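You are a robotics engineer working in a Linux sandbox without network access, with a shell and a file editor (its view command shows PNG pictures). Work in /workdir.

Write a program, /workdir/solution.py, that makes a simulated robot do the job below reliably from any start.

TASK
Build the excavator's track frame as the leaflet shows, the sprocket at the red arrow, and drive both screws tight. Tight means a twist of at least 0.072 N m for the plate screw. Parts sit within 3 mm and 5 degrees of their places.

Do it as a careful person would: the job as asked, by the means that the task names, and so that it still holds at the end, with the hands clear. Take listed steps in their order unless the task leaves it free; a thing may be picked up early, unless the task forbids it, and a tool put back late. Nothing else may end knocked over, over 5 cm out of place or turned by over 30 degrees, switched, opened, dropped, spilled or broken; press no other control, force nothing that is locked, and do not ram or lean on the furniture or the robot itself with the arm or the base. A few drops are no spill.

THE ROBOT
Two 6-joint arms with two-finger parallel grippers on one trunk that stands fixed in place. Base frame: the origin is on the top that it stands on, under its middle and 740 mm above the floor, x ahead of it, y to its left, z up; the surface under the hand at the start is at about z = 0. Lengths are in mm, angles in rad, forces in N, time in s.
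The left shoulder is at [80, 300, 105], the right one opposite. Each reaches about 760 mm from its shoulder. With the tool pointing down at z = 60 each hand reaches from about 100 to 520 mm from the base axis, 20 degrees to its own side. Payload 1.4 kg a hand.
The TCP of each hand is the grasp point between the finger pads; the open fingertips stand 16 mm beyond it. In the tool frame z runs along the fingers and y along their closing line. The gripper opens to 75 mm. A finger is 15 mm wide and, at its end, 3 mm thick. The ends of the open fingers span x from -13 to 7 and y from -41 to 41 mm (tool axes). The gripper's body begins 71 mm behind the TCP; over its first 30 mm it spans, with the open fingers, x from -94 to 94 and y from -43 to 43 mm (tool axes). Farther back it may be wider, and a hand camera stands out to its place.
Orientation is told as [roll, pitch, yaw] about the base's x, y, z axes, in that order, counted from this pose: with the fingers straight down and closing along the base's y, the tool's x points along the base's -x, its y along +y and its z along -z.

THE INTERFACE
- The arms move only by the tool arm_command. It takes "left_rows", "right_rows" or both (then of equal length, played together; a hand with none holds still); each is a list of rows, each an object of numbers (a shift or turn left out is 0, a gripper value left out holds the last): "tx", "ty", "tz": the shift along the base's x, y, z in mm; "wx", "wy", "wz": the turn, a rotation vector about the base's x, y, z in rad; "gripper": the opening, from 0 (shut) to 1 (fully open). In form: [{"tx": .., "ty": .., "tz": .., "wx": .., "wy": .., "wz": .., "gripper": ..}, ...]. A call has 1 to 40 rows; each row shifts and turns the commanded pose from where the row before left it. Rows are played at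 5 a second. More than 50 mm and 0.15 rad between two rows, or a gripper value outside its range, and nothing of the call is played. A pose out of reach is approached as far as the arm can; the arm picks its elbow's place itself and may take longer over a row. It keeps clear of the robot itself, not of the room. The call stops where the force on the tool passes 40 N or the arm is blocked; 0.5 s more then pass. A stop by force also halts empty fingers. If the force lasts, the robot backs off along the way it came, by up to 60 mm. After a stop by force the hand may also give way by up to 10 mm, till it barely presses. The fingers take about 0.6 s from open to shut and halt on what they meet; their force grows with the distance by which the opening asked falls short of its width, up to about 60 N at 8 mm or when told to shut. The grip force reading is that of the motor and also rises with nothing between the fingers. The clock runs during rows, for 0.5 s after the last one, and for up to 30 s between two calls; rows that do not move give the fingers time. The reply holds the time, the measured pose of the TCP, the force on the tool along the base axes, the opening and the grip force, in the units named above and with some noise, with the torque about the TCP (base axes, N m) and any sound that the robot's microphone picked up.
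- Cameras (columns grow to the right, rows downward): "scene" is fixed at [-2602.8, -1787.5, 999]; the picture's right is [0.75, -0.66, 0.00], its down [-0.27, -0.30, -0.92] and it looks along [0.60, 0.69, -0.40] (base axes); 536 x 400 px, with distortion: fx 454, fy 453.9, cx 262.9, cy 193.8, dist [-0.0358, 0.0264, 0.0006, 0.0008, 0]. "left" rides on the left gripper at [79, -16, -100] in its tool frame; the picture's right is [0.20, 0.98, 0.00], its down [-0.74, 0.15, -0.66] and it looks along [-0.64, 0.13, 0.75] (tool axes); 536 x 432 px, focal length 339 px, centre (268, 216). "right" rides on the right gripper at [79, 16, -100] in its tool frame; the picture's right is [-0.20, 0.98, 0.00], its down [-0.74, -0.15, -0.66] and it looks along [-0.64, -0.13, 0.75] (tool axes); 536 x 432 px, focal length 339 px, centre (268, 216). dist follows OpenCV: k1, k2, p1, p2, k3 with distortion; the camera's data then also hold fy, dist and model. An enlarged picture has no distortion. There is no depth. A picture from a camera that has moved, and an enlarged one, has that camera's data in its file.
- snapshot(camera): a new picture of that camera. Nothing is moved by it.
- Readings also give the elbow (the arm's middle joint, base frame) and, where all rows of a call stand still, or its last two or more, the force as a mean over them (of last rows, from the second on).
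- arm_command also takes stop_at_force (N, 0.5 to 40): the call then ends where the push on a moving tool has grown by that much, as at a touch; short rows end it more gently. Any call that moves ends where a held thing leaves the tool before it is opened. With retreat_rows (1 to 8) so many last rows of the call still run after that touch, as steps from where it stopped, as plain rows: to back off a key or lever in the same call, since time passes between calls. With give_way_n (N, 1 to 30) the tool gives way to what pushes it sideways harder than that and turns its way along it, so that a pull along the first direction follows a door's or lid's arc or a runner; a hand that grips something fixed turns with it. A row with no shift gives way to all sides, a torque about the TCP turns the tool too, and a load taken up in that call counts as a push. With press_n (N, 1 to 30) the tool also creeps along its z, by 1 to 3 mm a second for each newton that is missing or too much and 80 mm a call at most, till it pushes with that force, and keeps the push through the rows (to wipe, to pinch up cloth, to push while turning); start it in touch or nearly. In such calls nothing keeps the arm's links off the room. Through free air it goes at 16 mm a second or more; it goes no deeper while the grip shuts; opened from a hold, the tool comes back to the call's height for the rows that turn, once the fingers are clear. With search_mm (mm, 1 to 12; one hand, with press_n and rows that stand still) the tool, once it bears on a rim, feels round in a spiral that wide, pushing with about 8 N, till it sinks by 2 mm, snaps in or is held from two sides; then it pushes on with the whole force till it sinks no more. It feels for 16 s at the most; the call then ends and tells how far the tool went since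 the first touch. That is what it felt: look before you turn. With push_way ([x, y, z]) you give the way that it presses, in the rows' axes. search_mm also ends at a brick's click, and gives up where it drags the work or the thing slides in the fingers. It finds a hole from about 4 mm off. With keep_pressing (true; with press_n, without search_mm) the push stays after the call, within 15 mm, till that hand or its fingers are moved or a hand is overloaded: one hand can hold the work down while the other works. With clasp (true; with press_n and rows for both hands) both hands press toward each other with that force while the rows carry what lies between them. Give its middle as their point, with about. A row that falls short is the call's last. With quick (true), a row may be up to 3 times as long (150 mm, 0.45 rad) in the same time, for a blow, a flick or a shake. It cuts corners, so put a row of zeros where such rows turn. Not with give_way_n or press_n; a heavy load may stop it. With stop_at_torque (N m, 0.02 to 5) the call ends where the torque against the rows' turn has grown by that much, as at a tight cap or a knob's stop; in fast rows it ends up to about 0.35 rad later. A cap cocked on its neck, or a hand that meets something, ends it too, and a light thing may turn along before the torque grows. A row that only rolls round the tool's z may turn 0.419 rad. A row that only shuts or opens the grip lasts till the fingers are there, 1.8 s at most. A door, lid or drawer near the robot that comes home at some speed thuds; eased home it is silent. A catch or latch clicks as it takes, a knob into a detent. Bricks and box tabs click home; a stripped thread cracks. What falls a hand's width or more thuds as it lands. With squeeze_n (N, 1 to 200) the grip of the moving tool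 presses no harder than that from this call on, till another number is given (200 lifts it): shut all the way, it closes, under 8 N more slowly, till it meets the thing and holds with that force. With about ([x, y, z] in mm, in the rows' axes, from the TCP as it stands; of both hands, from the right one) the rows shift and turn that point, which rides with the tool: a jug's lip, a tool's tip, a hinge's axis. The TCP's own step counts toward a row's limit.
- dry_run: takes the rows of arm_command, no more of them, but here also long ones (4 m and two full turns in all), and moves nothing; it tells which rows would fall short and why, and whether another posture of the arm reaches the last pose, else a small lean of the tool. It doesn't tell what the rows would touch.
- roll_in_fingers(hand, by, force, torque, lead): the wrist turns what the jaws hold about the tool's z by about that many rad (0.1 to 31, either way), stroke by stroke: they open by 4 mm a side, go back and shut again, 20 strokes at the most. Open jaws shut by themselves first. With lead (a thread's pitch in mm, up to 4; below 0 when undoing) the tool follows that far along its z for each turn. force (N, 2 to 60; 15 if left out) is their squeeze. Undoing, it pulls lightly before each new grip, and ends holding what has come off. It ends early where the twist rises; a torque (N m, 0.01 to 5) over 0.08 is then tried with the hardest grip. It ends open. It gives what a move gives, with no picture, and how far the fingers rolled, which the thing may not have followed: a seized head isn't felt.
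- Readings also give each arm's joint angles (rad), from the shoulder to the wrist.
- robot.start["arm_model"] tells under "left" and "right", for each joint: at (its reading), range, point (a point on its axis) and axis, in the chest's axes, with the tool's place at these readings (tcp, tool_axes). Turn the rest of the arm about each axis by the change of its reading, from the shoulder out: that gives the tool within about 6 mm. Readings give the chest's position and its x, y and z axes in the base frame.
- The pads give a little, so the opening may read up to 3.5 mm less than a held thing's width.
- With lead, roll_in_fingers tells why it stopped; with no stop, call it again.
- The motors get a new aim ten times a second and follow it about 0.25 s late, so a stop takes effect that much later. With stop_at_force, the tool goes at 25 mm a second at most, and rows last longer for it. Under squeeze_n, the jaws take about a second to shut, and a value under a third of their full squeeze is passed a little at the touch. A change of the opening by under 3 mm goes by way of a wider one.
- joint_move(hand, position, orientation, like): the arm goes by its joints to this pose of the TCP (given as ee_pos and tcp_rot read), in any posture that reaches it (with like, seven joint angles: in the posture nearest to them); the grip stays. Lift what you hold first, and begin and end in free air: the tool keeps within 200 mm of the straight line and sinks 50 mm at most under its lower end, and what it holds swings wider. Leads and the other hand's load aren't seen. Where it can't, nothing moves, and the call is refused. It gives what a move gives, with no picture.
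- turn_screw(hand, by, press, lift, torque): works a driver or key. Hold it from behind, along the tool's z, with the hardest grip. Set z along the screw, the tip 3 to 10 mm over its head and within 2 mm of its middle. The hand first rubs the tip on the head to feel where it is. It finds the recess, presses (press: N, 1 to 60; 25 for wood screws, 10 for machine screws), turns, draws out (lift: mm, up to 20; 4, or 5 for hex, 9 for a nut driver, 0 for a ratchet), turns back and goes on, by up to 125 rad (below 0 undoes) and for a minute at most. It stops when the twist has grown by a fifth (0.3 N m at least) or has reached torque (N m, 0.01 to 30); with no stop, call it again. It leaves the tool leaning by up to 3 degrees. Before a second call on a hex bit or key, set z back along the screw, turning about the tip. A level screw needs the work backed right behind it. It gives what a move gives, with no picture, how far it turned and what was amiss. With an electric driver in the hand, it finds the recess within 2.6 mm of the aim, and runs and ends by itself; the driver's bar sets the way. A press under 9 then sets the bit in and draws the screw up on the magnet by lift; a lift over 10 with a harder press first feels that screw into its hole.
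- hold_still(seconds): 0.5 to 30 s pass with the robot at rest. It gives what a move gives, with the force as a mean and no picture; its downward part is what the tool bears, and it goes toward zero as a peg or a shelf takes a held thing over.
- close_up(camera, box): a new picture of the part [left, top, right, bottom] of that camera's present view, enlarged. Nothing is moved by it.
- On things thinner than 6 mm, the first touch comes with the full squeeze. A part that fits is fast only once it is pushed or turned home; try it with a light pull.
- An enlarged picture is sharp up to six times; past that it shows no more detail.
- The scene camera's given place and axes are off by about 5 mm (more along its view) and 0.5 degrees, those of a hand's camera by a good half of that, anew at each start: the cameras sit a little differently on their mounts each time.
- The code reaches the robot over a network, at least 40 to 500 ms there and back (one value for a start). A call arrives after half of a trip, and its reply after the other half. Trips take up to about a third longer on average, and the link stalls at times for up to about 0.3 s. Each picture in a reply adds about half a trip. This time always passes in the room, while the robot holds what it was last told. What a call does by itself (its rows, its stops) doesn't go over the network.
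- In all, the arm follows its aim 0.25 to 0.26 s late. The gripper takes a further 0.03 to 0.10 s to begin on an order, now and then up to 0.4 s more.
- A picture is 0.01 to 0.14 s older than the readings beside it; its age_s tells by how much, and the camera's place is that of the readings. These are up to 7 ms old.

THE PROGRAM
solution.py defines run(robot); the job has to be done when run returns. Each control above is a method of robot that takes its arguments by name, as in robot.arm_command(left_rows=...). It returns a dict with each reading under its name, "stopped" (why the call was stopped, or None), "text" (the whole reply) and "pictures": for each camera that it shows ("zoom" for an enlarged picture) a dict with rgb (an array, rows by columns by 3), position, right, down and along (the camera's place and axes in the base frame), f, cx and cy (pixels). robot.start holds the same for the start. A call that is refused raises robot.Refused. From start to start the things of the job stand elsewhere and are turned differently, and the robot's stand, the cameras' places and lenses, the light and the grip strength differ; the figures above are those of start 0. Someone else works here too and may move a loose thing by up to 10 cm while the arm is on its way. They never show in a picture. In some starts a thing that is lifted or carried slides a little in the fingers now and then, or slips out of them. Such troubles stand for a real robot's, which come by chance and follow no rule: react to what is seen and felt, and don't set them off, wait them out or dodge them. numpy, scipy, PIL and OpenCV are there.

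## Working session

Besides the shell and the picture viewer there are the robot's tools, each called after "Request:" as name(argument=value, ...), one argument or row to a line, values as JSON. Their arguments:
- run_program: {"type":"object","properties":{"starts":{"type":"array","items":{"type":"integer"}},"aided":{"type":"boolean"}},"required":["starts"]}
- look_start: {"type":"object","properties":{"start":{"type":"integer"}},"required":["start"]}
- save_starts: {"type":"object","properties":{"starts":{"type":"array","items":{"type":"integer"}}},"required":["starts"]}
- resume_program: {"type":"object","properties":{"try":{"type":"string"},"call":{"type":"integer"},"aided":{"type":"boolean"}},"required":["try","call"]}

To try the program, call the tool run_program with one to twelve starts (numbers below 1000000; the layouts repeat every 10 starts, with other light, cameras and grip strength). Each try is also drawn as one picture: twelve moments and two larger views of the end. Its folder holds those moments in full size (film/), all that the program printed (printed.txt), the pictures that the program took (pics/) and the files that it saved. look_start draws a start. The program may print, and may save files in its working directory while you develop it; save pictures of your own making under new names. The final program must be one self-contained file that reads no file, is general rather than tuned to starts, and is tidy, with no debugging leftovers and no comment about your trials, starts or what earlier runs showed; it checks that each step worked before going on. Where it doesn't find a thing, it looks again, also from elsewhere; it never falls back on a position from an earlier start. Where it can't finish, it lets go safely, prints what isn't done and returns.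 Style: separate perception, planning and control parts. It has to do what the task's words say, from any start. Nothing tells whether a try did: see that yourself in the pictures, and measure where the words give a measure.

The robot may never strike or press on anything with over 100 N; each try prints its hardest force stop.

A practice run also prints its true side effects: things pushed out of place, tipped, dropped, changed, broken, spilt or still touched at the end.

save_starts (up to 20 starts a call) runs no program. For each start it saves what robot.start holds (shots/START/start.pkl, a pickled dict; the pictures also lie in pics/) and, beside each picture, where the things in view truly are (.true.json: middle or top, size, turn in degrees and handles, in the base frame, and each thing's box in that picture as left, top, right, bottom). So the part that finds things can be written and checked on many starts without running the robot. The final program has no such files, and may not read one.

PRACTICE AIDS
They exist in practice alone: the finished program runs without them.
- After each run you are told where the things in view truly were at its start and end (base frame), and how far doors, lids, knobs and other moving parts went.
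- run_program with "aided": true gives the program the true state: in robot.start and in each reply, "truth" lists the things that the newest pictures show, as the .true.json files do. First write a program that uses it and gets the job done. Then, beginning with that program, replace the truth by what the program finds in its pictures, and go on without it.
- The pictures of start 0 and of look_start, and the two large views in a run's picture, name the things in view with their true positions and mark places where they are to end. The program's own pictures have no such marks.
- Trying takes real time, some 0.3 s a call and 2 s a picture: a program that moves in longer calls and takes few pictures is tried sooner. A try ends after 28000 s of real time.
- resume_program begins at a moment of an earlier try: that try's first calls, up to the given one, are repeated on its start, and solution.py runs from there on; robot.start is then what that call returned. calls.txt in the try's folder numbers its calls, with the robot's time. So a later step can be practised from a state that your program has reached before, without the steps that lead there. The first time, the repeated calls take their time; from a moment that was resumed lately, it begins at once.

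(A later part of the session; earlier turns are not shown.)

```bash
cd /workdir; cat src/e_scene.py src/f_plan.py
```

```text
from d_fit import *
# ======================================================================================================
# Perception: what stands on the table
# ======================================================================================================

WORK_MIDDLE = np.array([150.0, -150.0, 0.0])
MAP_CELL = 4.0
MAP = np.dstack([*np.meshgrid(np.arange(-300, 900, MAP_CELL), np.arange(-900, 900, MAP_CELL)), np.zeros((450, 300))])


def disc(diameter):
    size = int(diameter) // 2 * 2 + 1
    return cv2.getStructuringElement(cv2.MORPH_ELLIPSE, (size, size))


def morph(mask, operation, diameter):
    return cv2.morphologyEx(mask.astype(np.uint8), operation, disc(diameter)) > 0


def log_colours(rgb):
    """Per pixel the logarithms of green, of red over green and of blue over green."""
    logs = np.log(cv2.GaussianBlur(rgb.astype(np.float32), (0, 0), 1.0) + 6)
    return np.dstack([logs[..., 1], logs[..., 0] - logs[..., 1], logs[..., 2] - logs[..., 1]])


def sample(view, image, points):
    """The image's values where the view shows these points; zero outside of it."""
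    pixels = view.pixels(points).astype(np.float32)
    values = cv2.remap(image.astype(np.float32), pixels.reshape(-1, pixels.shape[-2], 2), None, cv2.INTER_NEAREST)
    return values.reshape(pixels.shape[:-1] + image.shape[2:])


def covered(view, hulls, margin=0):
    """The pixels that these convex sets of points cover, and those up to margin pixels around them."""
    mask = np.zeros(view.rgb.shape[:2], np.uint8)
    for points in hulls:
        ahead = points[(points - view.eye) @ view.camera[:3, 2] > 20]
        if len(ahead) > 2:
            cv2.fillConvexPoly(mask, cv2.convexHull(view.pixels(ahead).round().astype(np.int32)), 1)
    return morph(mask, cv2.MORPH_DILATE, 2 * margin + 1)


def behind_gripper(view):
    return covered(view, [apply(view.tool, solid.corners) for solid in view.gripper], view.f / 60)


class TableColour:
    """The green of the table's top as one camera shows it."""

    def __init__(self, views):
        colours = np.vstack([log_colours(view.rgb)[~behind_gripper(view) & (view.rgb.max(2) < 250)][::7] for view in views])
        colours = colours[(colours[:, 1] + colours[:, 2] / 2 < 0) & (colours[:, 0] > np.median(colours[:, 0]) - 0.4)]
        counts, reds, blues = np.histogram2d(colours[:, 1], colours[:, 2], np.arange(-0.8, 0.6, 0.02))
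        row, column = np.unravel_index(cv2.GaussianBlur(counts, (0, 0), 1).argmax(), counts.shape)
        self.green = np.median(colours[np.linalg.norm(colours[:, 1:] - (reds[row], blues[column]), axis=1) < 0.05], 0)

    def relative(self, view):
        return log_colours(view.rgb) - self.green

    def table(self, view):
        light, red, blue = self.relative(view).transpose(2, 0, 1)
        washed_out = (view.rgb[..., 1] > 250) & (view.rgb[..., 2] > 200) & (self.green[0] > np.log(215))
        return (np.hypot(red, blue) < 0.09) & (light > -0.7) | washed_out

    def pale(self, view):
        """Paper, and the floor beyond the table's edge."""
        light, red, blue = self.relative(view).transpose(2, 0, 1)
        return (light > -0.25) & (red - blue < 0.4)


def find_sheets(view, colour):
    """Frame and side plate, found by their red arrows: (shape, fit) for each that the view shows."""
    relative, table, open_view = colour.relative(view), colour.table(view), ~behind_gripper(view)
    red = relative[..., 1] > np.where(relative[..., 2] > -0.25, 0.45, 0.7)
    _, _, stats, centres = cv2.connectedComponentsWithStats(red.astype(np.uint8))
    inner, outer = sheet_rim(6) * (0.92, 0.7, 1), sheet_rim(6) * (1.1, 1.4, 1)
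    found = []
    for area, centre in zip(stats[1:, cv2.CC_STAT_AREA], centres[1:]):
        area *= (norm(view.on_level(centre, 0) - view.eye) / view.f) ** 2
        if not 100 < area < 700:
            continue
        around = view.on_level(centre, 0) + circle_edge(0, 0, 0, 16, 12)[:, :3]
        yellow = np.median(sample(view, relative[..., 1] - relative[..., 2], around)) > 0.22
        shape, level, face = (PLATE, REST_LEVEL, PLATE_THICKNESS) if yellow else (FRAME, 0.0, SHEET)
        arrow = view.on_level(centre, level + face) - face * UP
        places = [flat_pose(*arrow[:2], yaw, level) @ pose((*-ARROW.mean(0), 0)) for yaw in np.radians(np.arange(0, 360, 3))]
        votes = np.where(table, 1.0, -1.0) * open_view
        inside, outside = (sample(view, votes, np.array([apply(place, ring) for place in places])).mean(1)
                           for ring in (inner, outer))
        best = np.argmax(outside - inside)
        if outside[best] > 0.15 and inside[best] < -0.4:
            fit = fit_sheet_freely(view, shape, places[best])
            if fit.share > 0.6 and fit.count > 80:
                found.append((shape, fit))
    return found


def bulky(mask, scale):
    """What of a mask (scale: mm a pixel) belongs to things far larger than the loose parts."""
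    inner = cv2.distanceTransform(mask.astype(np.uint8), cv2.DIST_L2, 3) * scale > 36
    return mask & (cv2.distanceTransform((~inner).astype(np.uint8), cv2.DIST_L2, 3) * scale < 56)


@dataclass
class Overview:
    """A picture from high above the table, with its camera's table colour and the robot's parts that stand in it."""
    view: View
    colour: TableColour
    robot: list

    def open_to_view(self):
        return ~behind_gripper(self.view) & ~covered(self.view, self.robot, 3)

    def odd_pixels(self, sheets):
        """What differs from the bare table around it, and belongs neither to these hulls nor to anything bulky."""
        view, scale = self.view, self.view.eye[2] / self.view.f
        known = covered(view, sheets, 3 / scale) | ~self.open_to_view()
        table = self.colour.table(view)
        weight = (morph(table, cv2.MORPH_ERODE, 4 / scale) & ~known).astype(np.float32)
        weighted = np.dstack([view.lab * weight[..., None], weight])
        ground = cv2.GaussianBlur(weighted, (0, 0), 5 / scale) + 0.02 * cv2.blur(weighted, (int(80 / scale),) * 2)
        odd = np.linalg.norm(view.lab - ground[..., :3] / (ground[..., 3:] + 1e-6), axis=2) > 9
        large = morph(bulky(~morph(table, cv2.MORPH_OPEN, 5 / scale) & ~known, scale), cv2.MORPH_DILATE, 6 / scale)
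        return morph(odd, cv2.MORPH_CLOSE, 4 / scale) & ~known & ~large


def thickest_spot(view, odd):
    """The middle of the thickest patch of odd pixels and that patch, or None where only specks are left."""
    scale = view.eye[2] / view.f
    depth = cv2.distanceTransform(odd.astype(np.uint8), cv2.DIST_L2, 3) * scale
    row, column = np.unravel_index(depth.argmax(), depth.shape)
    if depth[row, column] < 1.7:
        return None
    rows, columns = np.indices(odd.shape)
    labels = cv2.connectedComponents(odd.astype(np.uint8))[1]
    patch = (labels == labels[row, column]) & (np.hypot(rows - row, columns - column) * scale < 45)
    return np.array([columns[patch].mean(), rows[patch].mean()]), patch


def fit_part(view, shape, pixel, reach, lying=False, level=0.0):
    """The best pose of a part that stands or lies within reach (mm) of what the view shows at that pixel."""
    rest = shifted(shape.lying if lying else pose(), level * UP)
    middle = apply(rest, UP * shape.height / 2)
    guess = shifted(rest, view.on_level(pixel, middle[2]) - middle)
    return fit_lying([view], shape, guess, reach, np.radians(np.arange(0, 360, 12)) if lying else shape.turns)


def identify(view, pixel, reach):
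    """The part that an enlarged picture shows near that pixel, or None."""
    def best_of(shapes, lying):
        fits = [(shape, fit_part(view, shape, pixel, reach, lying)) for shape in shapes]
        print('      ', lying, [(s.name[:3], round(f.share, 2), f.count) for s, f in fits])
        fits = [(shape, fit) for shape, fit in fits if fit.share > 0.62 and fit.count > 25]
        return max(fits, key=lambda item: item[1].count * item[1].share ** 2, default=None)

    found = best_of(PARTS, False) or best_of([shape for shape in PARTS if shape.lying is not None], True)
    return found and Thing(found[0], found[1].pose)


class TableMap:
    """Where the table has been seen bare, and what stands on it elsewhere."""

    def __init__(self, overviews):
        bare, seen, pale = np.zeros((3, *MAP.shape[:2]))
        for overview in overviews:
            overview.view.update()
            view, colour, clear = overview.view, overview.colour, overview.open_to_view()
            bare += sample(view, clear & morph(colour.table(view), cv2.MORPH_OPEN, view.f / 100), MAP)
            seen += sample(view, clear, MAP)
            pale += sample(view, clear & colour.pale(view), MAP)
        self.bare, self.seen, self.pale = bare > 0, seen > 0, pale / np.maximum(seen, 1)

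    @staticmethod
    def at(cells, points):
        index = ((np.asarray(points)[..., :2] - MAP[0, 0, :2]) / MAP_CELL).round().astype(int)
        index = np.clip(index, 0, np.array(cells.shape[::-1]) - 1)
        return cells[index[..., 1], index[..., 0]]

    def clutter(self, known):
        """Upright columns (x, y, radius, top) that fill what stands on the table apart from the known hulls.

        Small things are blocks; bulky ones are as tall as the screwdrivers or, where pale, slope like the leaflet.
        """
        free = np.zeros(self.bare.shape, np.uint8)
        for hull in known:
            cv2.fillConvexPoly(free, cv2.convexHull(((hull - MAP[0, 0])[:, :2] / MAP_CELL).round().astype(np.int32)), 1)
        free = self.bare | morph(free, cv2.MORPH_DILATE, 24 / MAP_CELL)
        taken = morph(self.seen & ~free, cv2.MORPH_OPEN, 3)
        pale = cv2.blur(self.pale * taken, (21, 21)) > 0.3 * cv2.blur(1.0 * taken, (21, 21))
        tall, sloping = bulky(taken, MAP_CELL) & ~pale, bulky(taken | ~self.seen, MAP_CELL) & taken & pale
        points = MAP[::3, ::3][(taken | ~self.seen)[::3, ::3]]
        toward_robot = points[:, None] - unit(points - WORK_MIDDLE)[:, None] * np.arange(0, 200, MAP_CELL)[:, None]
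        behind_edge = np.cumsum(self.at(free, toward_robot), axis=1) == 0
        on_slope = (self.at(sloping, toward_robot) & behind_edge).any(1) & ~behind_edge[:, -1]
        tops = np.select([self.at(tall, points), on_slope, self.at(taken & ~sloping, points)],
                         [230, 1.4 * MAP_CELL * behind_edge.sum(1), 19])
        return np.column_stack([points[:, :2], np.full(len(points), 8.0), tops])[tops > 0]
from e_scene import *
# ======================================================================================================
# Planning: room for the arm, its ways, its grasps and the places to look from
# ======================================================================================================

TRAVEL_LEVEL = 75.0
ROOMY = 25.0
FOLDED = np.array([0.0, -0.3, 1.5, 1.48, np.pi / 2, 0.0])
PARKED = FOLDED + (-0.8, 0, 0, 0, 0, 0)
NEAR_OVERLOOKS = [np.array([azimuth, -0.3, 1.5, 1.48, 0.965, 1.9]) for azimuth in (-1.6, -1.05, -0.5, 0.05, 0.55, 1.0)]
FAR_OVERLOOKS = ([np.array([azimuth, -0.3, 1.5, 1.1, 0.965, 1.9]) for azimuth in (0.3, -0.3, -0.9)]
                 + [np.array([azimuth, -0.3, 1.5, 1.48, 2.18, -1.9]) for azimuth in (-0.9, -0.3, 0.3)])
MAST = [(0, 0, 52, 70), (0, 0, 25, 900)]
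FINGER_BALLS = np.array([(-3.5, 1.7, 14, 2), (3, 1.7, 14, 2), (-12, 2.3, 6, 2.5), (-4, 2.3, 6, 2.5), (3, 2.3, 6, 2.5),
                         (-17, 4, -8, 4), (-7, 4, -8, 4), (2, 4, -8, 4), (-20, 8, -24, 9), (-3, 8, -24, 9),
                         (-26, 13, -44, 14), (-7, 13, -44, 14)])
BODY_BALLS = np.array([(x, y, -79, 23) for x in (-52, -16) for y in (-62, -21, 21, 62)]
                      + [(-66, 0, -92, 28), (-43, 0, -118, 44), (-43, 0, -165, 40), (25, 0, -115, 24),
                         (76, -14, -108, 26), (76, 14, -108, 26)], float)
LINK_BALLS = [(1, 0.6, 32), (2, 0, 40), (2, 0.25, 32), (2, 0.5, 32), (2, 0.75, 32), (3, 0, 40), (4, 0, 38)]


def arm_balls(arm, q, opening, load=()):
    """Balls (x, y, z, radius) that fill the fingers, the load (given in the tool's frame), the hand and the arm."""
    reading, points, _ = arm.forward(q + arm.errors[arm.OFFSET])
    base = arm.base_error()
    fingers = [(FINGER_BALLS + (0, opening / 2, 0, 0)) * (1, side, 1, 1) for side in (-1, 1)]
    hand = np.vstack(fingers + [np.reshape(load, (-1, 4)), BODY_BALLS])
    links = [(*apply(base, points[i] + part * (points[i + 1] - points[i])), radius) for i, part, radius in LINK_BALLS]
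    return np.vstack([np.column_stack([apply(base @ reading, hand[:, :3]), hand[:, 3]]), links])


def load_balls(shape, held):
    """Balls that fill what the hand holds, in the tool's frame."""
    if shape is PLATE:
        rim = sheet_rim(25) + 2 * UP
        return np.column_stack([apply(held, rim), np.full(len(rim), 3.0)])
    return [(*apply(held, UP * shape.height / 2), min(np.hypot(shape.radius, shape.height / 2), 20))]


def robot_hulls(postures):
    """Convex sets of points that cover the mast and, for each (arm, q), that arm up to its wrist."""
    cube = Convex.box(*[(-40, 40)] * 3).corners
    hulls = [Cylinder(radius + 6, 0, min(top + 5, 430)).hull for _, _, radius, top in MAST]
    for arm, q in postures:
        joints = arm.forward(q)[1]
        hulls += [Convex.box((-44, 44), (-110, 110), (0, 8)).corners + arm.base, Cylinder(48, 0, 140).hull + arm.base,
                  np.vstack([cube + joints[1], cube + joints[2]])]
    return hulls


def clearance(balls, columns):
    """The least gap between the balls and upright columns (x, y, radius, top) or, behind the fingers, the table."""
    large = balls[balls[:, 3] > 20]
    least = min((large[:, 2] - large[:, 3]).min(initial=np.inf), 80)
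    low, high = balls[:, :2].min(0) - 130, balls[:, :2].max(0) + 130
    columns = columns[(columns[:, 0] > low[0]) & (columns[:, 0] < high[0]) & (columns[:, 1] > low[1]) & (columns[:, 1] < high[1])]
    across = np.hypot(balls[:, :1] - columns[:, 0], balls[:, 1:2] - columns[:, 1]) - columns[:, 2]
    above = balls[:, 2:3] - columns[:, 3]
    gaps = np.where((across > 0) & (above > 0), np.hypot(across, above), np.maximum(across, above)) - balls[:, 3:]
    return float(gaps.min(initial=least))


def plan_way(arm, start, goal, opening, columns, load=()):
    """Joint readings to pass through on the way to the goal, and the least gap on that way."""
    def gap(a, b):
        least = np.inf
        for part in np.linspace(0, 1, int(np.abs(b - a).max() / 0.06) + 3)[1:-1]:
            balls = arm_balls(arm, a + part * (b - a), opening, load)
            least = min(least, clearance(balls, columns), (balls[:, 2] - balls[:, 3]).min() - 15)
        return least

    def drawn_in(q, part):
        return q + part * (FOLDED - q) * (0, 1, 1, 1, 1, 0)

    ends = [min(clearance(arm_balls(arm, q, opening, load), columns), ROOMY) for q in (start, goal)]
    ways = [[], [drawn_in((start + goal) / 2, 0.4)], [drawn_in(start, 0.25), drawn_in(goal, 0.25)],
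            [drawn_in(start, 0.5), drawn_in(goal, 0.5)], [drawn_in(start, 1), drawn_in(goal, 1)]]
    ways += [[drawn_in(start, part), drawn_in(np.r_[azimuth, goal[1:5], roll], part), drawn_in(goal, part)]
             for part in (0.4, 1) for azimuth, roll in ((start[0], goal[5]), (goal[0], start[5]), (start[0], 0), (goal[0], 0))]
    best = None
    for way in ways:
        way = way + [goal]
        least = min(gap(a, b) for a, b in zip([start] + way, way))
        if best is None or least > best[1] + 2:
            best = way, least
        if least > min(ends) - 0.3 * abs(min(ends)):
            break
    return best


@dataclass
class Grasp:
    """A pose of the tool at a thing, its tilt, the gap that it leaves to other things, and how good it is in all."""
    tool: np.ndarray
    tilt: float
    gap: float
    merit: float


def tips_at(point, rotation):
    return pose(np.asarray(point) - rotation @ FINGERTIP, rotation)


def raised_to(tool, level):
    """The tool's pose straight above, with the fingertips at that level."""
    return shifted(tool, (level - apply(tool, FINGERTIP)[2]) * UP)


def judge_grasp(arm, tool, tilt, opening, columns, lift=TRAVEL_LEVEL):
    """The grasp with its merit, or None where the arm can't come straight down to it from the lift level."""
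    low = arm.solve(tool)
    high = None if low is None else arm.solve(raised_to(tool, lift), low)
    if high is None:
        return None
    gap = min(clearance(arm_balls(arm, low + part * (high - low), opening), columns) for part in (0, 0.3, 1))
    slack = min(np.minimum(q - arm.low, arm.high - q).min() for q in (low, high))
    merit = 2 * min(gap, 6) + 0.5 * min(gap, 15) - 14 * abs(tilt) - 1.2 * abs(low[5]) + 10 * min(slack, 0.15)
    return Grasp(tool, tilt, gap, merit) if gap > -3 else None


def best_first(grasps):
    return sorted(filter(None, grasps), key=lambda grasp: -grasp.merit)


def plan_grasps(arm, point, tilt, opening, columns):
    """The grasps from all sides with the fingertips at that point, best first."""
    yaws = arm.azimuth(point) + np.radians(np.arange(-120, 121, 15))
    return best_first(judge_grasp(arm, tips_at(point, hand_rotation(yaw, tilt)), tilt, opening, columns) for yaw in yaws)


def pick_opening(shape):
    return shape.grip_width + 14


def release_opening(shape):
    return shape.grip_width + 8


def upright_tilt(held):
    """The tilt of the hand at which a part that it holds so stands upright."""
    return float(np.arctan2(-held[0, 2], -held[2, 2]))


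def grip_pose(thing, rotation):
    """Where the tool, turned so, takes hold of a standing or a fallen part."""
    shape = thing.shape
    if not thing.lies:
        return tips_at(apply(thing.pose, UP * shape.grip_level), rotation)
    centre = apply(thing.pose, UP * (13.4 if shape is SCREW else shape.height / 2))
    tool = pose(centre - rotation @ (-2.0 * rotation[2, 0], 0, 13), rotation)
    return shifted(tool, max(0.0, 0.8 - apply(tool, [(5, 0, 16), (-5.5, 0, 16), (-15, 0, 6)])[:, 2].min()) * UP)


def rotation_along(thing, way, tilt):
    """The hand's rotation at a fallen part, its camera facing toward the part's top (way 1) or its foot (way -1)."""
    return hand_rotation(np.arctan2(way * thing.pose[1, 2], way * thing.pose[0, 2]), tilt)


def plan_picks(arm, thing, tilt, columns):
    """The grasps at that tilt that pick a part up, best first."""
    opening = pick_opening(thing.shape)
    if not thing.lies:
        return plan_grasps(arm, apply(thing.pose, UP * thing.shape.grip_level), tilt, opening, columns)
    return best_first(judge_grasp(arm, grip_pose(thing, rotation_along(thing, way, tilt)), tilt, opening, columns)
                      for way in (-1, 1))


def plan_transfer(arm, thing, foot, columns_there, columns_here):
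    """The pick from which the arm can set the part upright with its foot at that point, or None."""
    shape, best = thing.shape, None
    if thing.lies and shape is not SCREW:
        return None
    for tilt in (0.7, -0.7, 0.6, -0.6) if thing.lies else (0, 0.15, -0.15, 0.3, -0.3, 0.45, 0.6):
        if best and best[0] > 42 - 28 * abs(tilt) and not thing.lies:
            break
        for pick in plan_picks(arm, thing, tilt, columns_there)[:2 if thing.lies else 1]:
            needed = upright_tilt(inverse(pick.tool) @ thing.pose)
            puts = abs(needed) < 0.82 and plan_grasps(arm, foot + shape.grip_level * UP, needed, release_opening(shape),
                                                      columns_here)
            if puts and (best is None or pick.merit + puts[0].merit > best[0]):
                best = pick.merit + puts[0].merit, pick


def plan_plate_hold(arm, plate, seat, columns):
    """The tool's pose on the side plate in which the arm can both lift it and lay it on its seat, or None."""
    options = []
    for along, end, tilt in itertools.product((0, -46, 46), (0, np.pi), (0, 0.15, -0.15, 0.3, -0.3)):
        hold = tips_at((along, 0, -2), hand_rotation(end, tilt))
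        pair = [judge_grasp(arm, place @ hold, tilt, 72, columns, place[2, 3] + 30) for place in (plate, seat)]
        if all(pair):
            options.append((sum(grasp.merit for grasp in pair) - 0.4 * abs(along), hold))
    return max(options, key=lambda option: option[0])[1] if options else None


def plan_stroke(arm, point, columns):
    """The first and the last yaw of the longest clockwise turn of the upright hand about this point, up to 3.3 rad."""
    yaws = arm.azimuth(point) + np.arange(1.9, -1.95, -0.1)
    grasps = [judge_grasp(arm, tips_at(point, hand_rotation(yaw)), 0, 17, columns, point[2] + 8) for yaw in yaws]
    runs = [list(run) for free, run in itertools.groupby(range(len(yaws)), lambda i: bool(grasps[i] and grasps[i].gap > 4))
            if free]
    longest = max(runs, key=len, default=[0])
    spare = max(0, len(longest) - 34) // 2
    return yaws[longest[spare]], yaws[longest[-1 - spare]]


def aimed_at(arm, point, rotation, distance, rise=0.3):
    """The tool's pose that has the point at that distance, in the part of the picture that the fingers leave free."""
    camera = pose(rotation=rotation) @ arm.mount
    return pose(point - camera[:3, 3] - distance * unit(camera[:3, 2] - rise * camera[:3, 1]), rotation)


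def plan_views(arm, points, columns, margin, distances=(170, 230, 320), lowest=TRAVEL_LEVEL):
    """Joint readings from which the camera looks at one of the points with room to spare, from many sides."""
    views = []
    turns = itertools.product(np.radians([0, -35, 35, -70, 70, -105, 105]), (0, 0.25, 0.5, -0.3), (0, -0.45, 0.45))
    for index, ((yaw, tilt, roll), distance) in enumerate(itertools.product(turns, distances)):
        point = points[index % len(points)]
        rotation = hand_rotation(arm.azimuth(point) + yaw, tilt) @ turn((roll, 0, 0))
        tool = aimed_at(arm, point, rotation, distance)
        q = arm.solve(tool, margin=0.06) if apply(tool, FINGERTIP)[2] > lowest else None
        if q is not None and clearance(arm_balls(arm, q, 0), columns) > margin:
            eye = apply(tool, arm.mount[:3, 3])
            line = np.linspace(point, eye, 12)[3:]
            if clearance(np.column_stack([line, np.full(len(line), 20)]), columns) > -10:
                views.append((q, point))
    return views


def most_telling(arm, views, work, count):
    """The few of these (q, point) views of one thing that best pin the tool down in the working postures."""
    size = len(arm.errors)

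    def lesson(q, point):
        tool = arm.real_at(q)
        distance = norm(apply(tool, arm.mount[:3, 3]) - point)
        rows = np.hstack([arm.sensitivity(arm.posture(q), tool, point), -np.eye(6)[:, [0, 1, 5]]])
        rows /= np.r_[[0.003 * distance] * 3, [0.005] * 3][:, None]
        return rows.T @ rows

    def concern(q):
        tool = arm.real_at(q)
        rows = arm.sensitivity(arm.posture(q), tool, tool[:3, 3])[2:5] * np.array([[1], [150], [150]])
        return np.pad(rows.T @ rows, (0, 3))

    lessons, concerns = [lesson(*view) for view in views], sum(concern(q) for q in work)
    certainty, chosen = np.pad(arm.certainty, (0, 3)) + 1e-6 * np.eye(size + 3), []
    for _ in range(min(count, len(views))):
        best = min(set(range(len(views))) - set(chosen),
                   key=lambda i: np.trace(np.linalg.solve(certainty + lessons[i], concerns)))
        certainty = certainty + lessons[best]
        chosen.append(best)
    return sorted((views[i] for i in chosen), key=lambda view: view[0][5])


def working_postures(arm):
    """A spread of the postures in which the arm picks things up."""
    tools = [tips_at(arm.base + radius * heading(azimuth) + 10 * UP, hand_rotation(azimuth + yaw, tilt))
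             for azimuth in arm.sense * np.array([-0.6, 0.3, 1.2])
             for radius, tilt in ((170, 0), (300, 0), (420, 0), (500, 0.35)) for yaw in (-1, 0, 1)]
    return [q for q in map(arm.solve, tools) if q is not None]
```

```bash
cd /workdir; cat src/g_hand.py src/h_bench.py
```

```text
from f_plan import *
# ======================================================================================================
# Control: one hand
# ======================================================================================================

ROW_KEYS = ("tx", "ty", "tz", "wx", "wy", "wz")
STILL = np.zeros(6)
SINK = np.array([0.0, 0.0, -1.0, 0.0, 0.0, 0.0])


class Setback(Exception):
    """A step did not work out."""


class Hand:
    """Moves one arm in the room's true coordinates, and takes its pictures.

    load is the thing between its fingers, with its pose in the tool's frame.
    """

    def __init__(self, robot, side):
        self.robot, self.side = robot, side
        self.arm = ArmModel(robot.start, side)
        self.focal = robot.start["pictures"][side]["f"]
        self.load = None
        self.take(robot.start)
        self.arm.mount = camera_mount(View(robot.start["pictures"][side], self.arm, self.q, self.opening))

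    def take(self, reply):
        self.q = read_joints(reply, self.side)
        self.read = read_tool(reply, self.side)
        self.opening = reply[self.side + "_opening"]
        self.push = reply[self.side + "_contact_force"][2]
        self.twist = reply[self.side + "_torque"][2]

    @property
    def tool(self):
        return self.arm.real(self.arm.posture(self.q), self.read)

    @property
    def point(self):
        """The point of the tool that is steered: the foot of its load, else its fingertips."""
        return self.load.pose[:3, 3] if self.load else FINGERTIP

    @property
    def carried(self):
        """The load's pose in the room."""
        return self.tool @ self.load.pose

    def play(self, steps, opening=None, **options):
        """Plays rows of shifts and turns; returns whether the stop on torque that was asked for came."""
        rows = [dict(zip(ROW_KEYS, map(float, step))) for step in steps]
        if opening is not None:
            rows[0]["gripper"] = float(np.clip(opening / FULL_OPENING, 0, 1))
        for first in range(0, len(rows), 40):
            reply = self.robot.arm_command(**{self.side + "_rows": rows[first:first + 40]}, **options)
            self.take(reply)
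            if reply["stopped"] and "stop_at_torque" in options and "torque" in reply["stopped"]:
                return True
            if reply["stopped"]:
                raise Setback(f"the {self.side} arm stopped: {reply['stopped']}")
        return False

    def swing(self, way, opening=None):
        """Goes through these joint readings with all joints moving evenly."""
        readings = [self.read]
        for start, goal in zip([self.q] + way, way):
            samples = [self.arm.forward(q)[0] for q in np.linspace(start, goal, 9)]
            steps = np.array([difference(b, a) for a, b in zip(samples, samples[1:])])
            longest = np.maximum(np.linalg.norm(steps[:, :3], axis=1) / 40, np.linalg.norm(steps[:, 3:], axis=1) / 0.12)
            readings += [self.arm.forward(q)[0] for q in np.linspace(start, goal, int(8 * longest.max()) + 2)[1:]]
        self.play([difference(b, a) for a, b in zip(readings, readings[1:])] + [STILL] * 2, opening)

    def reading_for(self, tool, near=None):
        q = self.arm.solve(tool, self.q if near is None else near, margin=-0.1)
        return self.arm.reading(self.arm.posture(self.q if q is None else q), tool)

    def line(self, tool, stride=20.0):
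        """Goes to a pose in a straight line, by stride mm a row."""
        whole = difference(self.reading_for(tool), self.read)
        count = int(max(norm(whole[:3]) / stride, norm(whole[3:]) / min(0.12, 0.01 * stride))) + 1
        self.play([whole / count] * count)

    def rise(self, level=TRAVEL_LEVEL, stride=10.0):
        """Lifts the fingertips straight up to that level."""
        if apply(self.tool, FINGERTIP)[2] < level - 3:
            self.line(raised_to(self.tool, level), stride)

    def twirl(self, point, first, last, step=0.14, opening=None, **options):
        """Turns the upright hand, with its fingertips at that point, from one yaw to another."""
        readings, q = [], self.q
        for yaw in np.linspace(first, last, int(abs(last - first) / step) + 2):
            tool = tips_at(point, hand_rotation(yaw))
            solved = self.arm.solve(tool, q, margin=-0.1)
            q = q if solved is None else solved
            readings.append(self.arm.reading(self.arm.posture(q), tool))
        return self.play([difference(b, a) for a, b in zip(readings, readings[1:])], opening, **options)

    def miss(self, tool):
        """How far the steered point is from where that pose has it."""
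        return apply(tool, self.point) - apply(self.tool, self.point)

    def settle(self, tool, within=0.4, tries=8):
        """Works against friction and sag until the steered point is where that pose has it."""
        target = self.reading_for(tool)
        for _ in range(tries):
            step, off = difference(target, self.read), norm(self.miss(tool))
            if off < within and norm(step[3:]) < 0.008 * max(1.0, within):
                break
            self.play([step * (0.8 if off > 2 else 0.6)])

    def go(self, tool, stride, within):
        self.line(tool, stride)
        self.settle(tool, within)

    def lower(self, tool, stride=3.0, lean=6.0):
        """Sinks straight down to a pose in short steps, steering by the readings.

        It gives up once lean mm of commanded way have brought it no deeper, and takes that push back.
        Returns the height that is left.
        """
        target, pushed = self.reading_for(tool), 0.0
        while (left := -self.miss(tool)[2]) > 0.4:
            if pushed > lean:
                self.play([-0.7 * pushed * SINK])
                break
            step = 0.7 * difference(target, self.read)
            step[:2] = np.clip(step[:2], -1.5, 1.5)
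            step[2] = -min(max(0.8 * left, 0.8), stride)
            self.play([step])
            pushed = max(0.0, pushed - step[2] - 1.3 * (left + self.miss(tool)[2]))
        return left

    def touch_down(self, way):
        """Sinks by a millimetre at a time, for at most that way, until the hand bears lightly on something."""
        pushed = 0.0
        for _ in range(way):
            before = self.read[2, 3]
            self.play([SINK])
            pushed = max(0.0, pushed + 1 - 1.3 * (before - self.read[2, 3]))
            if pushed > 3.5 or pushed > 1.5 and self.push > 6:
                return True
        return False

    def grip(self, squeeze):
        self.play([STILL], 0, squeeze_n=squeeze)

    def open(self, opening):
        self.load = None
        self.play([STILL], opening)

    def rest(self):
        self.take(self.robot.hold_still(seconds=0.5))

    def enlarged(self, low, high):
        return self.robot.close_up(camera=self.side, box=[float(n) for n in (*low, *high)])["pictures"]["zoom"]

    def view_of(self, picture):
        view = View(picture, self.arm, self.q, self.opening)
        self.read = view.reading
        return view

    def look(self, point=None, width=None):
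        """A picture; given a point of the room, one that shows about width mm around it."""
        local = None if point is None else apply(inverse(self.tool @ self.arm.camera_on_tool), point)
        zoom = 1 if point is None else min(6.0, PICTURE_SIZE[1] * local[2] / self.focal / width)
        if zoom < 1.05:
            return self.view_of(self.robot.snapshot(camera=self.side)["pictures"][self.side])
        half = PICTURE_SIZE / zoom / 2
        middle = np.clip(local[:2] / local[2] * self.focal + PICTURE_SIZE / 2, half, PICTURE_SIZE - half)
        return self.view_of(self.enlarged(middle - half, middle + half))

    def look_sharply(self):
        """The camera's whole view in twice the detail."""
        half = PICTURE_SIZE / 2
        tiles = [[self.enlarged(half * (x, y), half * (x + 1, y + 1)) for x in (0, 1)] for y in (0, 1)]
        return self.view_of(dict(tiles[0][0], rgb=np.vstack([np.hstack([tile["rgb"] for tile in row]) for row in tiles])))
from g_hand import *
# ======================================================================================================
# Control: getting about over the bench and keeping track of what stands on it
# ======================================================================================================


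class Bench:
    """What is known of the things on the table."""

    def __init__(self):
        self.frame = self.plate = self.rest = self.map = None
        self.loose, self.filled, self.screwed, self.plate_on = [], [], [], False
        self.overviews, self.accounted, self.mistaken = [], [], []
        self.clutter = np.zeros((0, 4))

    @property
    def sheets(self):
        return [sheet for sheet in (self.frame, self.plate) if sheet]

    def lacking(self, held):
        """The shapes of which too few are known, with these in the hands."""
        needed = [seat.shape for seat in SEATS if seat not in self.filled] + [SCREW] * (len(POSTS) - len(self.screwed))
        known = [thing.shape for thing in self.loose + held]
        return [shape for shape in PARTS if known.count(shape) < needed.count(shape)]

    def remap(self):
        self.accounted += [thing.hull for thing in self.loose + self.sheets]
        self.map = TableMap(self.overviews)
        self.clutter = self.map.clutter(self.accounted)

    def columns(self, without=None, plate=True):
        """All that stands on the table as upright columns, except for the one at the given point."""
        columns = [(*thing.middle[:2], np.linalg.norm((thing.hull - thing.middle)[:, :2], axis=1).max(), thing.hull[:, 2].max())
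                   for thing in self.loose]
        if self.frame:
            columns += [(*apply(self.frame.pose, (pin.x, pin.y, 0))[:2], pin.radius, pin.top + 1) for pin in self.frame.shape.solids]
            columns += [(*apply(self.frame.pose, (*post, 0))[:2], SCREW.radius, 42) for post in self.screwed]
            columns += [(x, y, 4, SHEET) for x, y, _ in apply(self.frame.pose, sheet_rim(10) * (0.97, 0.86, 1))]
        if self.plate and plate:
            columns += [(x, y, 10, z + PLATE_THICKNESS) for x, y, z in apply(self.plate.pose, sheet_rim(12) * (0.93, 0.64, 1))]
        if self.rest is not None:
            columns += [(*apply(self.rest, (x, 0, 0))[:2], 21, REST_LEVEL) for x in range(-45, 46, 15)]
        columns = np.reshape(columns, (-1, 4))
        if without is not None:
            columns = columns[np.linalg.norm(columns[:, :2] - without[:2], axis=1) > 3]
        return np.vstack([columns, self.clutter, MAST])

    def free_spots(self, radius):
        """Points of the bare table that have this much room around them."""
        roomy = morph(self.map.bare, cv2.MORPH_ERODE, 2 * radius / MAP_CELL)
        points, columns = MAP[::6, ::6][roomy[::6, ::6]], self.columns()
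        gaps = np.hypot(points[:, :1] - columns[:, 0], points[:, 1:2] - columns[:, 1]) - columns[:, 2]
        return points[gaps.min(1) > radius]


class Scout:
    """Takes the arms from place to place, calibrates them and finds things."""

    def __init__(self, robot):
        self.hands = [Hand(robot, "right"), Hand(robot, "left")]
        self.bench = Bench()
        self.colours = {}

    @property
    def ready(self):
        """The hands that have been calibrated."""
        return [hand for hand in self.hands if hand in self.colours]

    def columns(self, hand, without=None, plate=True):
        """What is in this hand's way while the other one is parked."""
        other = self.hands[hand is self.hands[0]].arm
        balls = arm_balls(other, PARKED, 0)[-len(BODY_BALLS) - len(LINK_BALLS):]
        bases = [(*each.arm.base[:2], 45, 130) for each in self.hands]
        return np.vstack([self.bench.columns(without, plate), bases, balls[:, [0, 1, 3, 2]] + np.outer(balls[:, 3], (0, 0, 0, 1))])

    def unfold(self):
        for hand in self.hands:
            hand.swing([np.r_[hand.q[0], FOLDED[1:]], PARKED], 0)

    def travel(self, hand, q, opening=None):
        for other in self.hands:
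            if other is not hand and np.abs(other.q - PARKED).max() > 0.1:
                self.swing(other, PARKED)
        self.swing(hand, q, opening)

    def swing(self, hand, q, opening=None):
        if q is None:
            raise Setback(f"the {hand.side} arm doesn't reach there")
        load = load_balls(hand.load.shape, hand.load.pose) if hand.load else ()
        opening = None if hand.load else opening
        way, gap = plan_way(hand.arm, hand.q, q, max(hand.opening, opening or 0), self.columns(hand), load)
        print('   way', len(way), round(gap))
        hand.swing(way, opening)

    def overlook(self, hand, q, sharply=False):
        """A picture from high above, and the hulls of the robot in it."""
        self.travel(hand, q, 0)
        hand.rest()
        return hand.look_sharply() if sharply else hand.look(), robot_hulls([(each.arm, each.q) for each in self.hands])

    def prepare(self, hand):
        """Shows a hand the table and calibrates its arm by the arms' feet, the frame and the side plate."""
        bench, sightings, unmeasured = self.bench, [], []
        pictures = [self.overlook(hand, q) for q in NEAR_OVERLOOKS]
        colour = TableColour([view for view, _ in pictures])
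        for view, _ in pictures:
            sightings += self.landmarks(view, colour, unmeasured)
        for q in FAR_OVERLOOKS:
            if not (bench.frame and (bench.plate or bench.rest is not None)):
                pictures.append(self.overlook(hand, q))
                sightings += self.landmarks(pictures[-1][0], colour, unmeasured)
        print('rough', learn(hand.arm, sightings, unmeasured), [s.pose[:3, 3] for s in bench.sheets])
        bench.overviews += [Overview(view, colour, hulls) for view, hulls in pictures]
        bench.remap()
        for sheet, count in zip(bench.sheets[bench.plate_on:], (8, 5) if unmeasured else (5, 5)):
            points = [apply(sheet.pose, (x, 0, 5)) for x in (0, -50, 50, 20, -20)]
            views = plan_views(hand.arm, points, self.columns(hand), 35)
            for q, point in most_telling(hand.arm, views, working_postures(hand.arm), count):
                self.travel(hand, q, 0)
                hand.rest()
                view = hand.look(point, 240)
                fit = fit_sheet_freely(view, sheet.shape, sheet.pose)
                if fit.share > 0.7:
                    sightings.append(Sighting(view, sheet, fit))
            print('calib', len(views), learn(hand.arm, sightings, unmeasured), sheet.pose[:3, 3], np.degrees(hand.arm.errors[:21]), hand.arm.errors[21:27])
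        bench.remap()
        self.colours[hand] = colour

    def landmarks(self, view, colour, unmeasured):
        """The sightings in a picture from above; sheets that are found for the first time join the unmeasured."""
        bench, sightings = self.bench, []
        for shape, fit in find_sheets(view, colour) if not bench.filled else []:
            name, level = ("frame", 0.0) if shape is FRAME else ("plate", REST_LEVEL)
            if getattr(bench, name) is None:
                setattr(bench, name, Thing(shape, flat_pose(*fit.pose[:2, 3], yaw_of(fit.pose), level)))
                unmeasured.append(getattr(bench, name))
            if norm(difference(fit.pose, getattr(bench, name).pose) * (1, 1, 0, 0, 0, 300)) < 90:
                sightings.append(Sighting(view, getattr(bench, name), fit))
        for thing in [Thing(ARM_FOOT, pose(hand.arm.base)) for hand in self.hands] + bench.sheets[-1:] * bool(bench.filled):
            if len(view.outline(thing.shape, thing.pose)[0]) > 30:
                fit = fit_sheet_freely(view, thing.shape, thing.pose)
                if fit.share > 0.85 and fit.count > 30:
                    sightings.append(Sighting(view, thing, fit))
        return sightings

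    def scan(self, hand, q):
        """Brings what is known of the loose parts up to date with what is seen from there."""
        bench = self.bench
        view, hulls = self.overlook(hand, q, sharply=True)
        overview = Overview(view, self.colours[hand], hulls)
        bench.overviews.append(overview)
        scale = view.eye[2] / view.f
        sheets = [sheet.hull for sheet in bench.sheets]
        odd, clear = overview.odd_pixels(sheets), overview.open_to_view() & ~covered(view, sheets, 3 / scale)
        for thing in list(bench.loose):
            there = covered(view, [thing.hull])
            if there.any() and clear[there].all() and view.in_picture(view.pixels(thing.hull)).all() and not odd[there].any():
                print('   gone', thing.shape.name, thing.middle)
                bench.loose.remove(thing)
        odd &= ~covered(view, [thing.hull for thing in bench.loose] + bench.mistaken, 6 / scale)
        while spot := thickest_spot(view, odd):
            pixel, patch = spot
            odd_point = view.on_level(pixel, 10)
            thing = None
            if min(each.arm.radius(odd_point) for each in self.hands) < 680:
                close = hand.look(odd_point, 100)
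                thing = identify(close, close.pixels(odd_point), 8 + 0.6 * scale * patch.sum() ** 0.5)
            print('   spot', odd_point, round(patch.sum() * scale ** 2), thing and (thing.shape.name, thing.pose[:3, 3], thing.lies))
            if thing and all(norm(thing.middle - other.middle) > 8 for other in bench.loose):
                bench.loose.append(thing)
                explained = covered(view, [thing.hull], 6 / scale)
                patch = explained if (explained & patch).any() else patch
            odd &= ~patch

    def take_stock(self, near=None):
        """Looks over the table until all parts that are still needed are known, beginning near that point."""
        def distance(hand, q):
            return 0 if near is None else norm((hand.arm.real_at(q)[:3, 3] - near)[:2])

        def lacking():
            return self.bench.lacking([hand.load for hand in self.hands if hand.load])

        for hand in sorted(self.hands, key=lambda hand: near is not None and (hand not in self.ready, hand.arm.radius(near))):
            for overlooks in (NEAR_OVERLOOKS[::-1], FAR_OVERLOOKS[::-1]):
                for q in sorted(overlooks, key=lambda q: distance(hand, q)):
                    if lacking():
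                        if hand not in self.ready:
                            self.prepare(hand)
                        self.scan(hand, q)
        self.bench.remap()
        return lacking()
```

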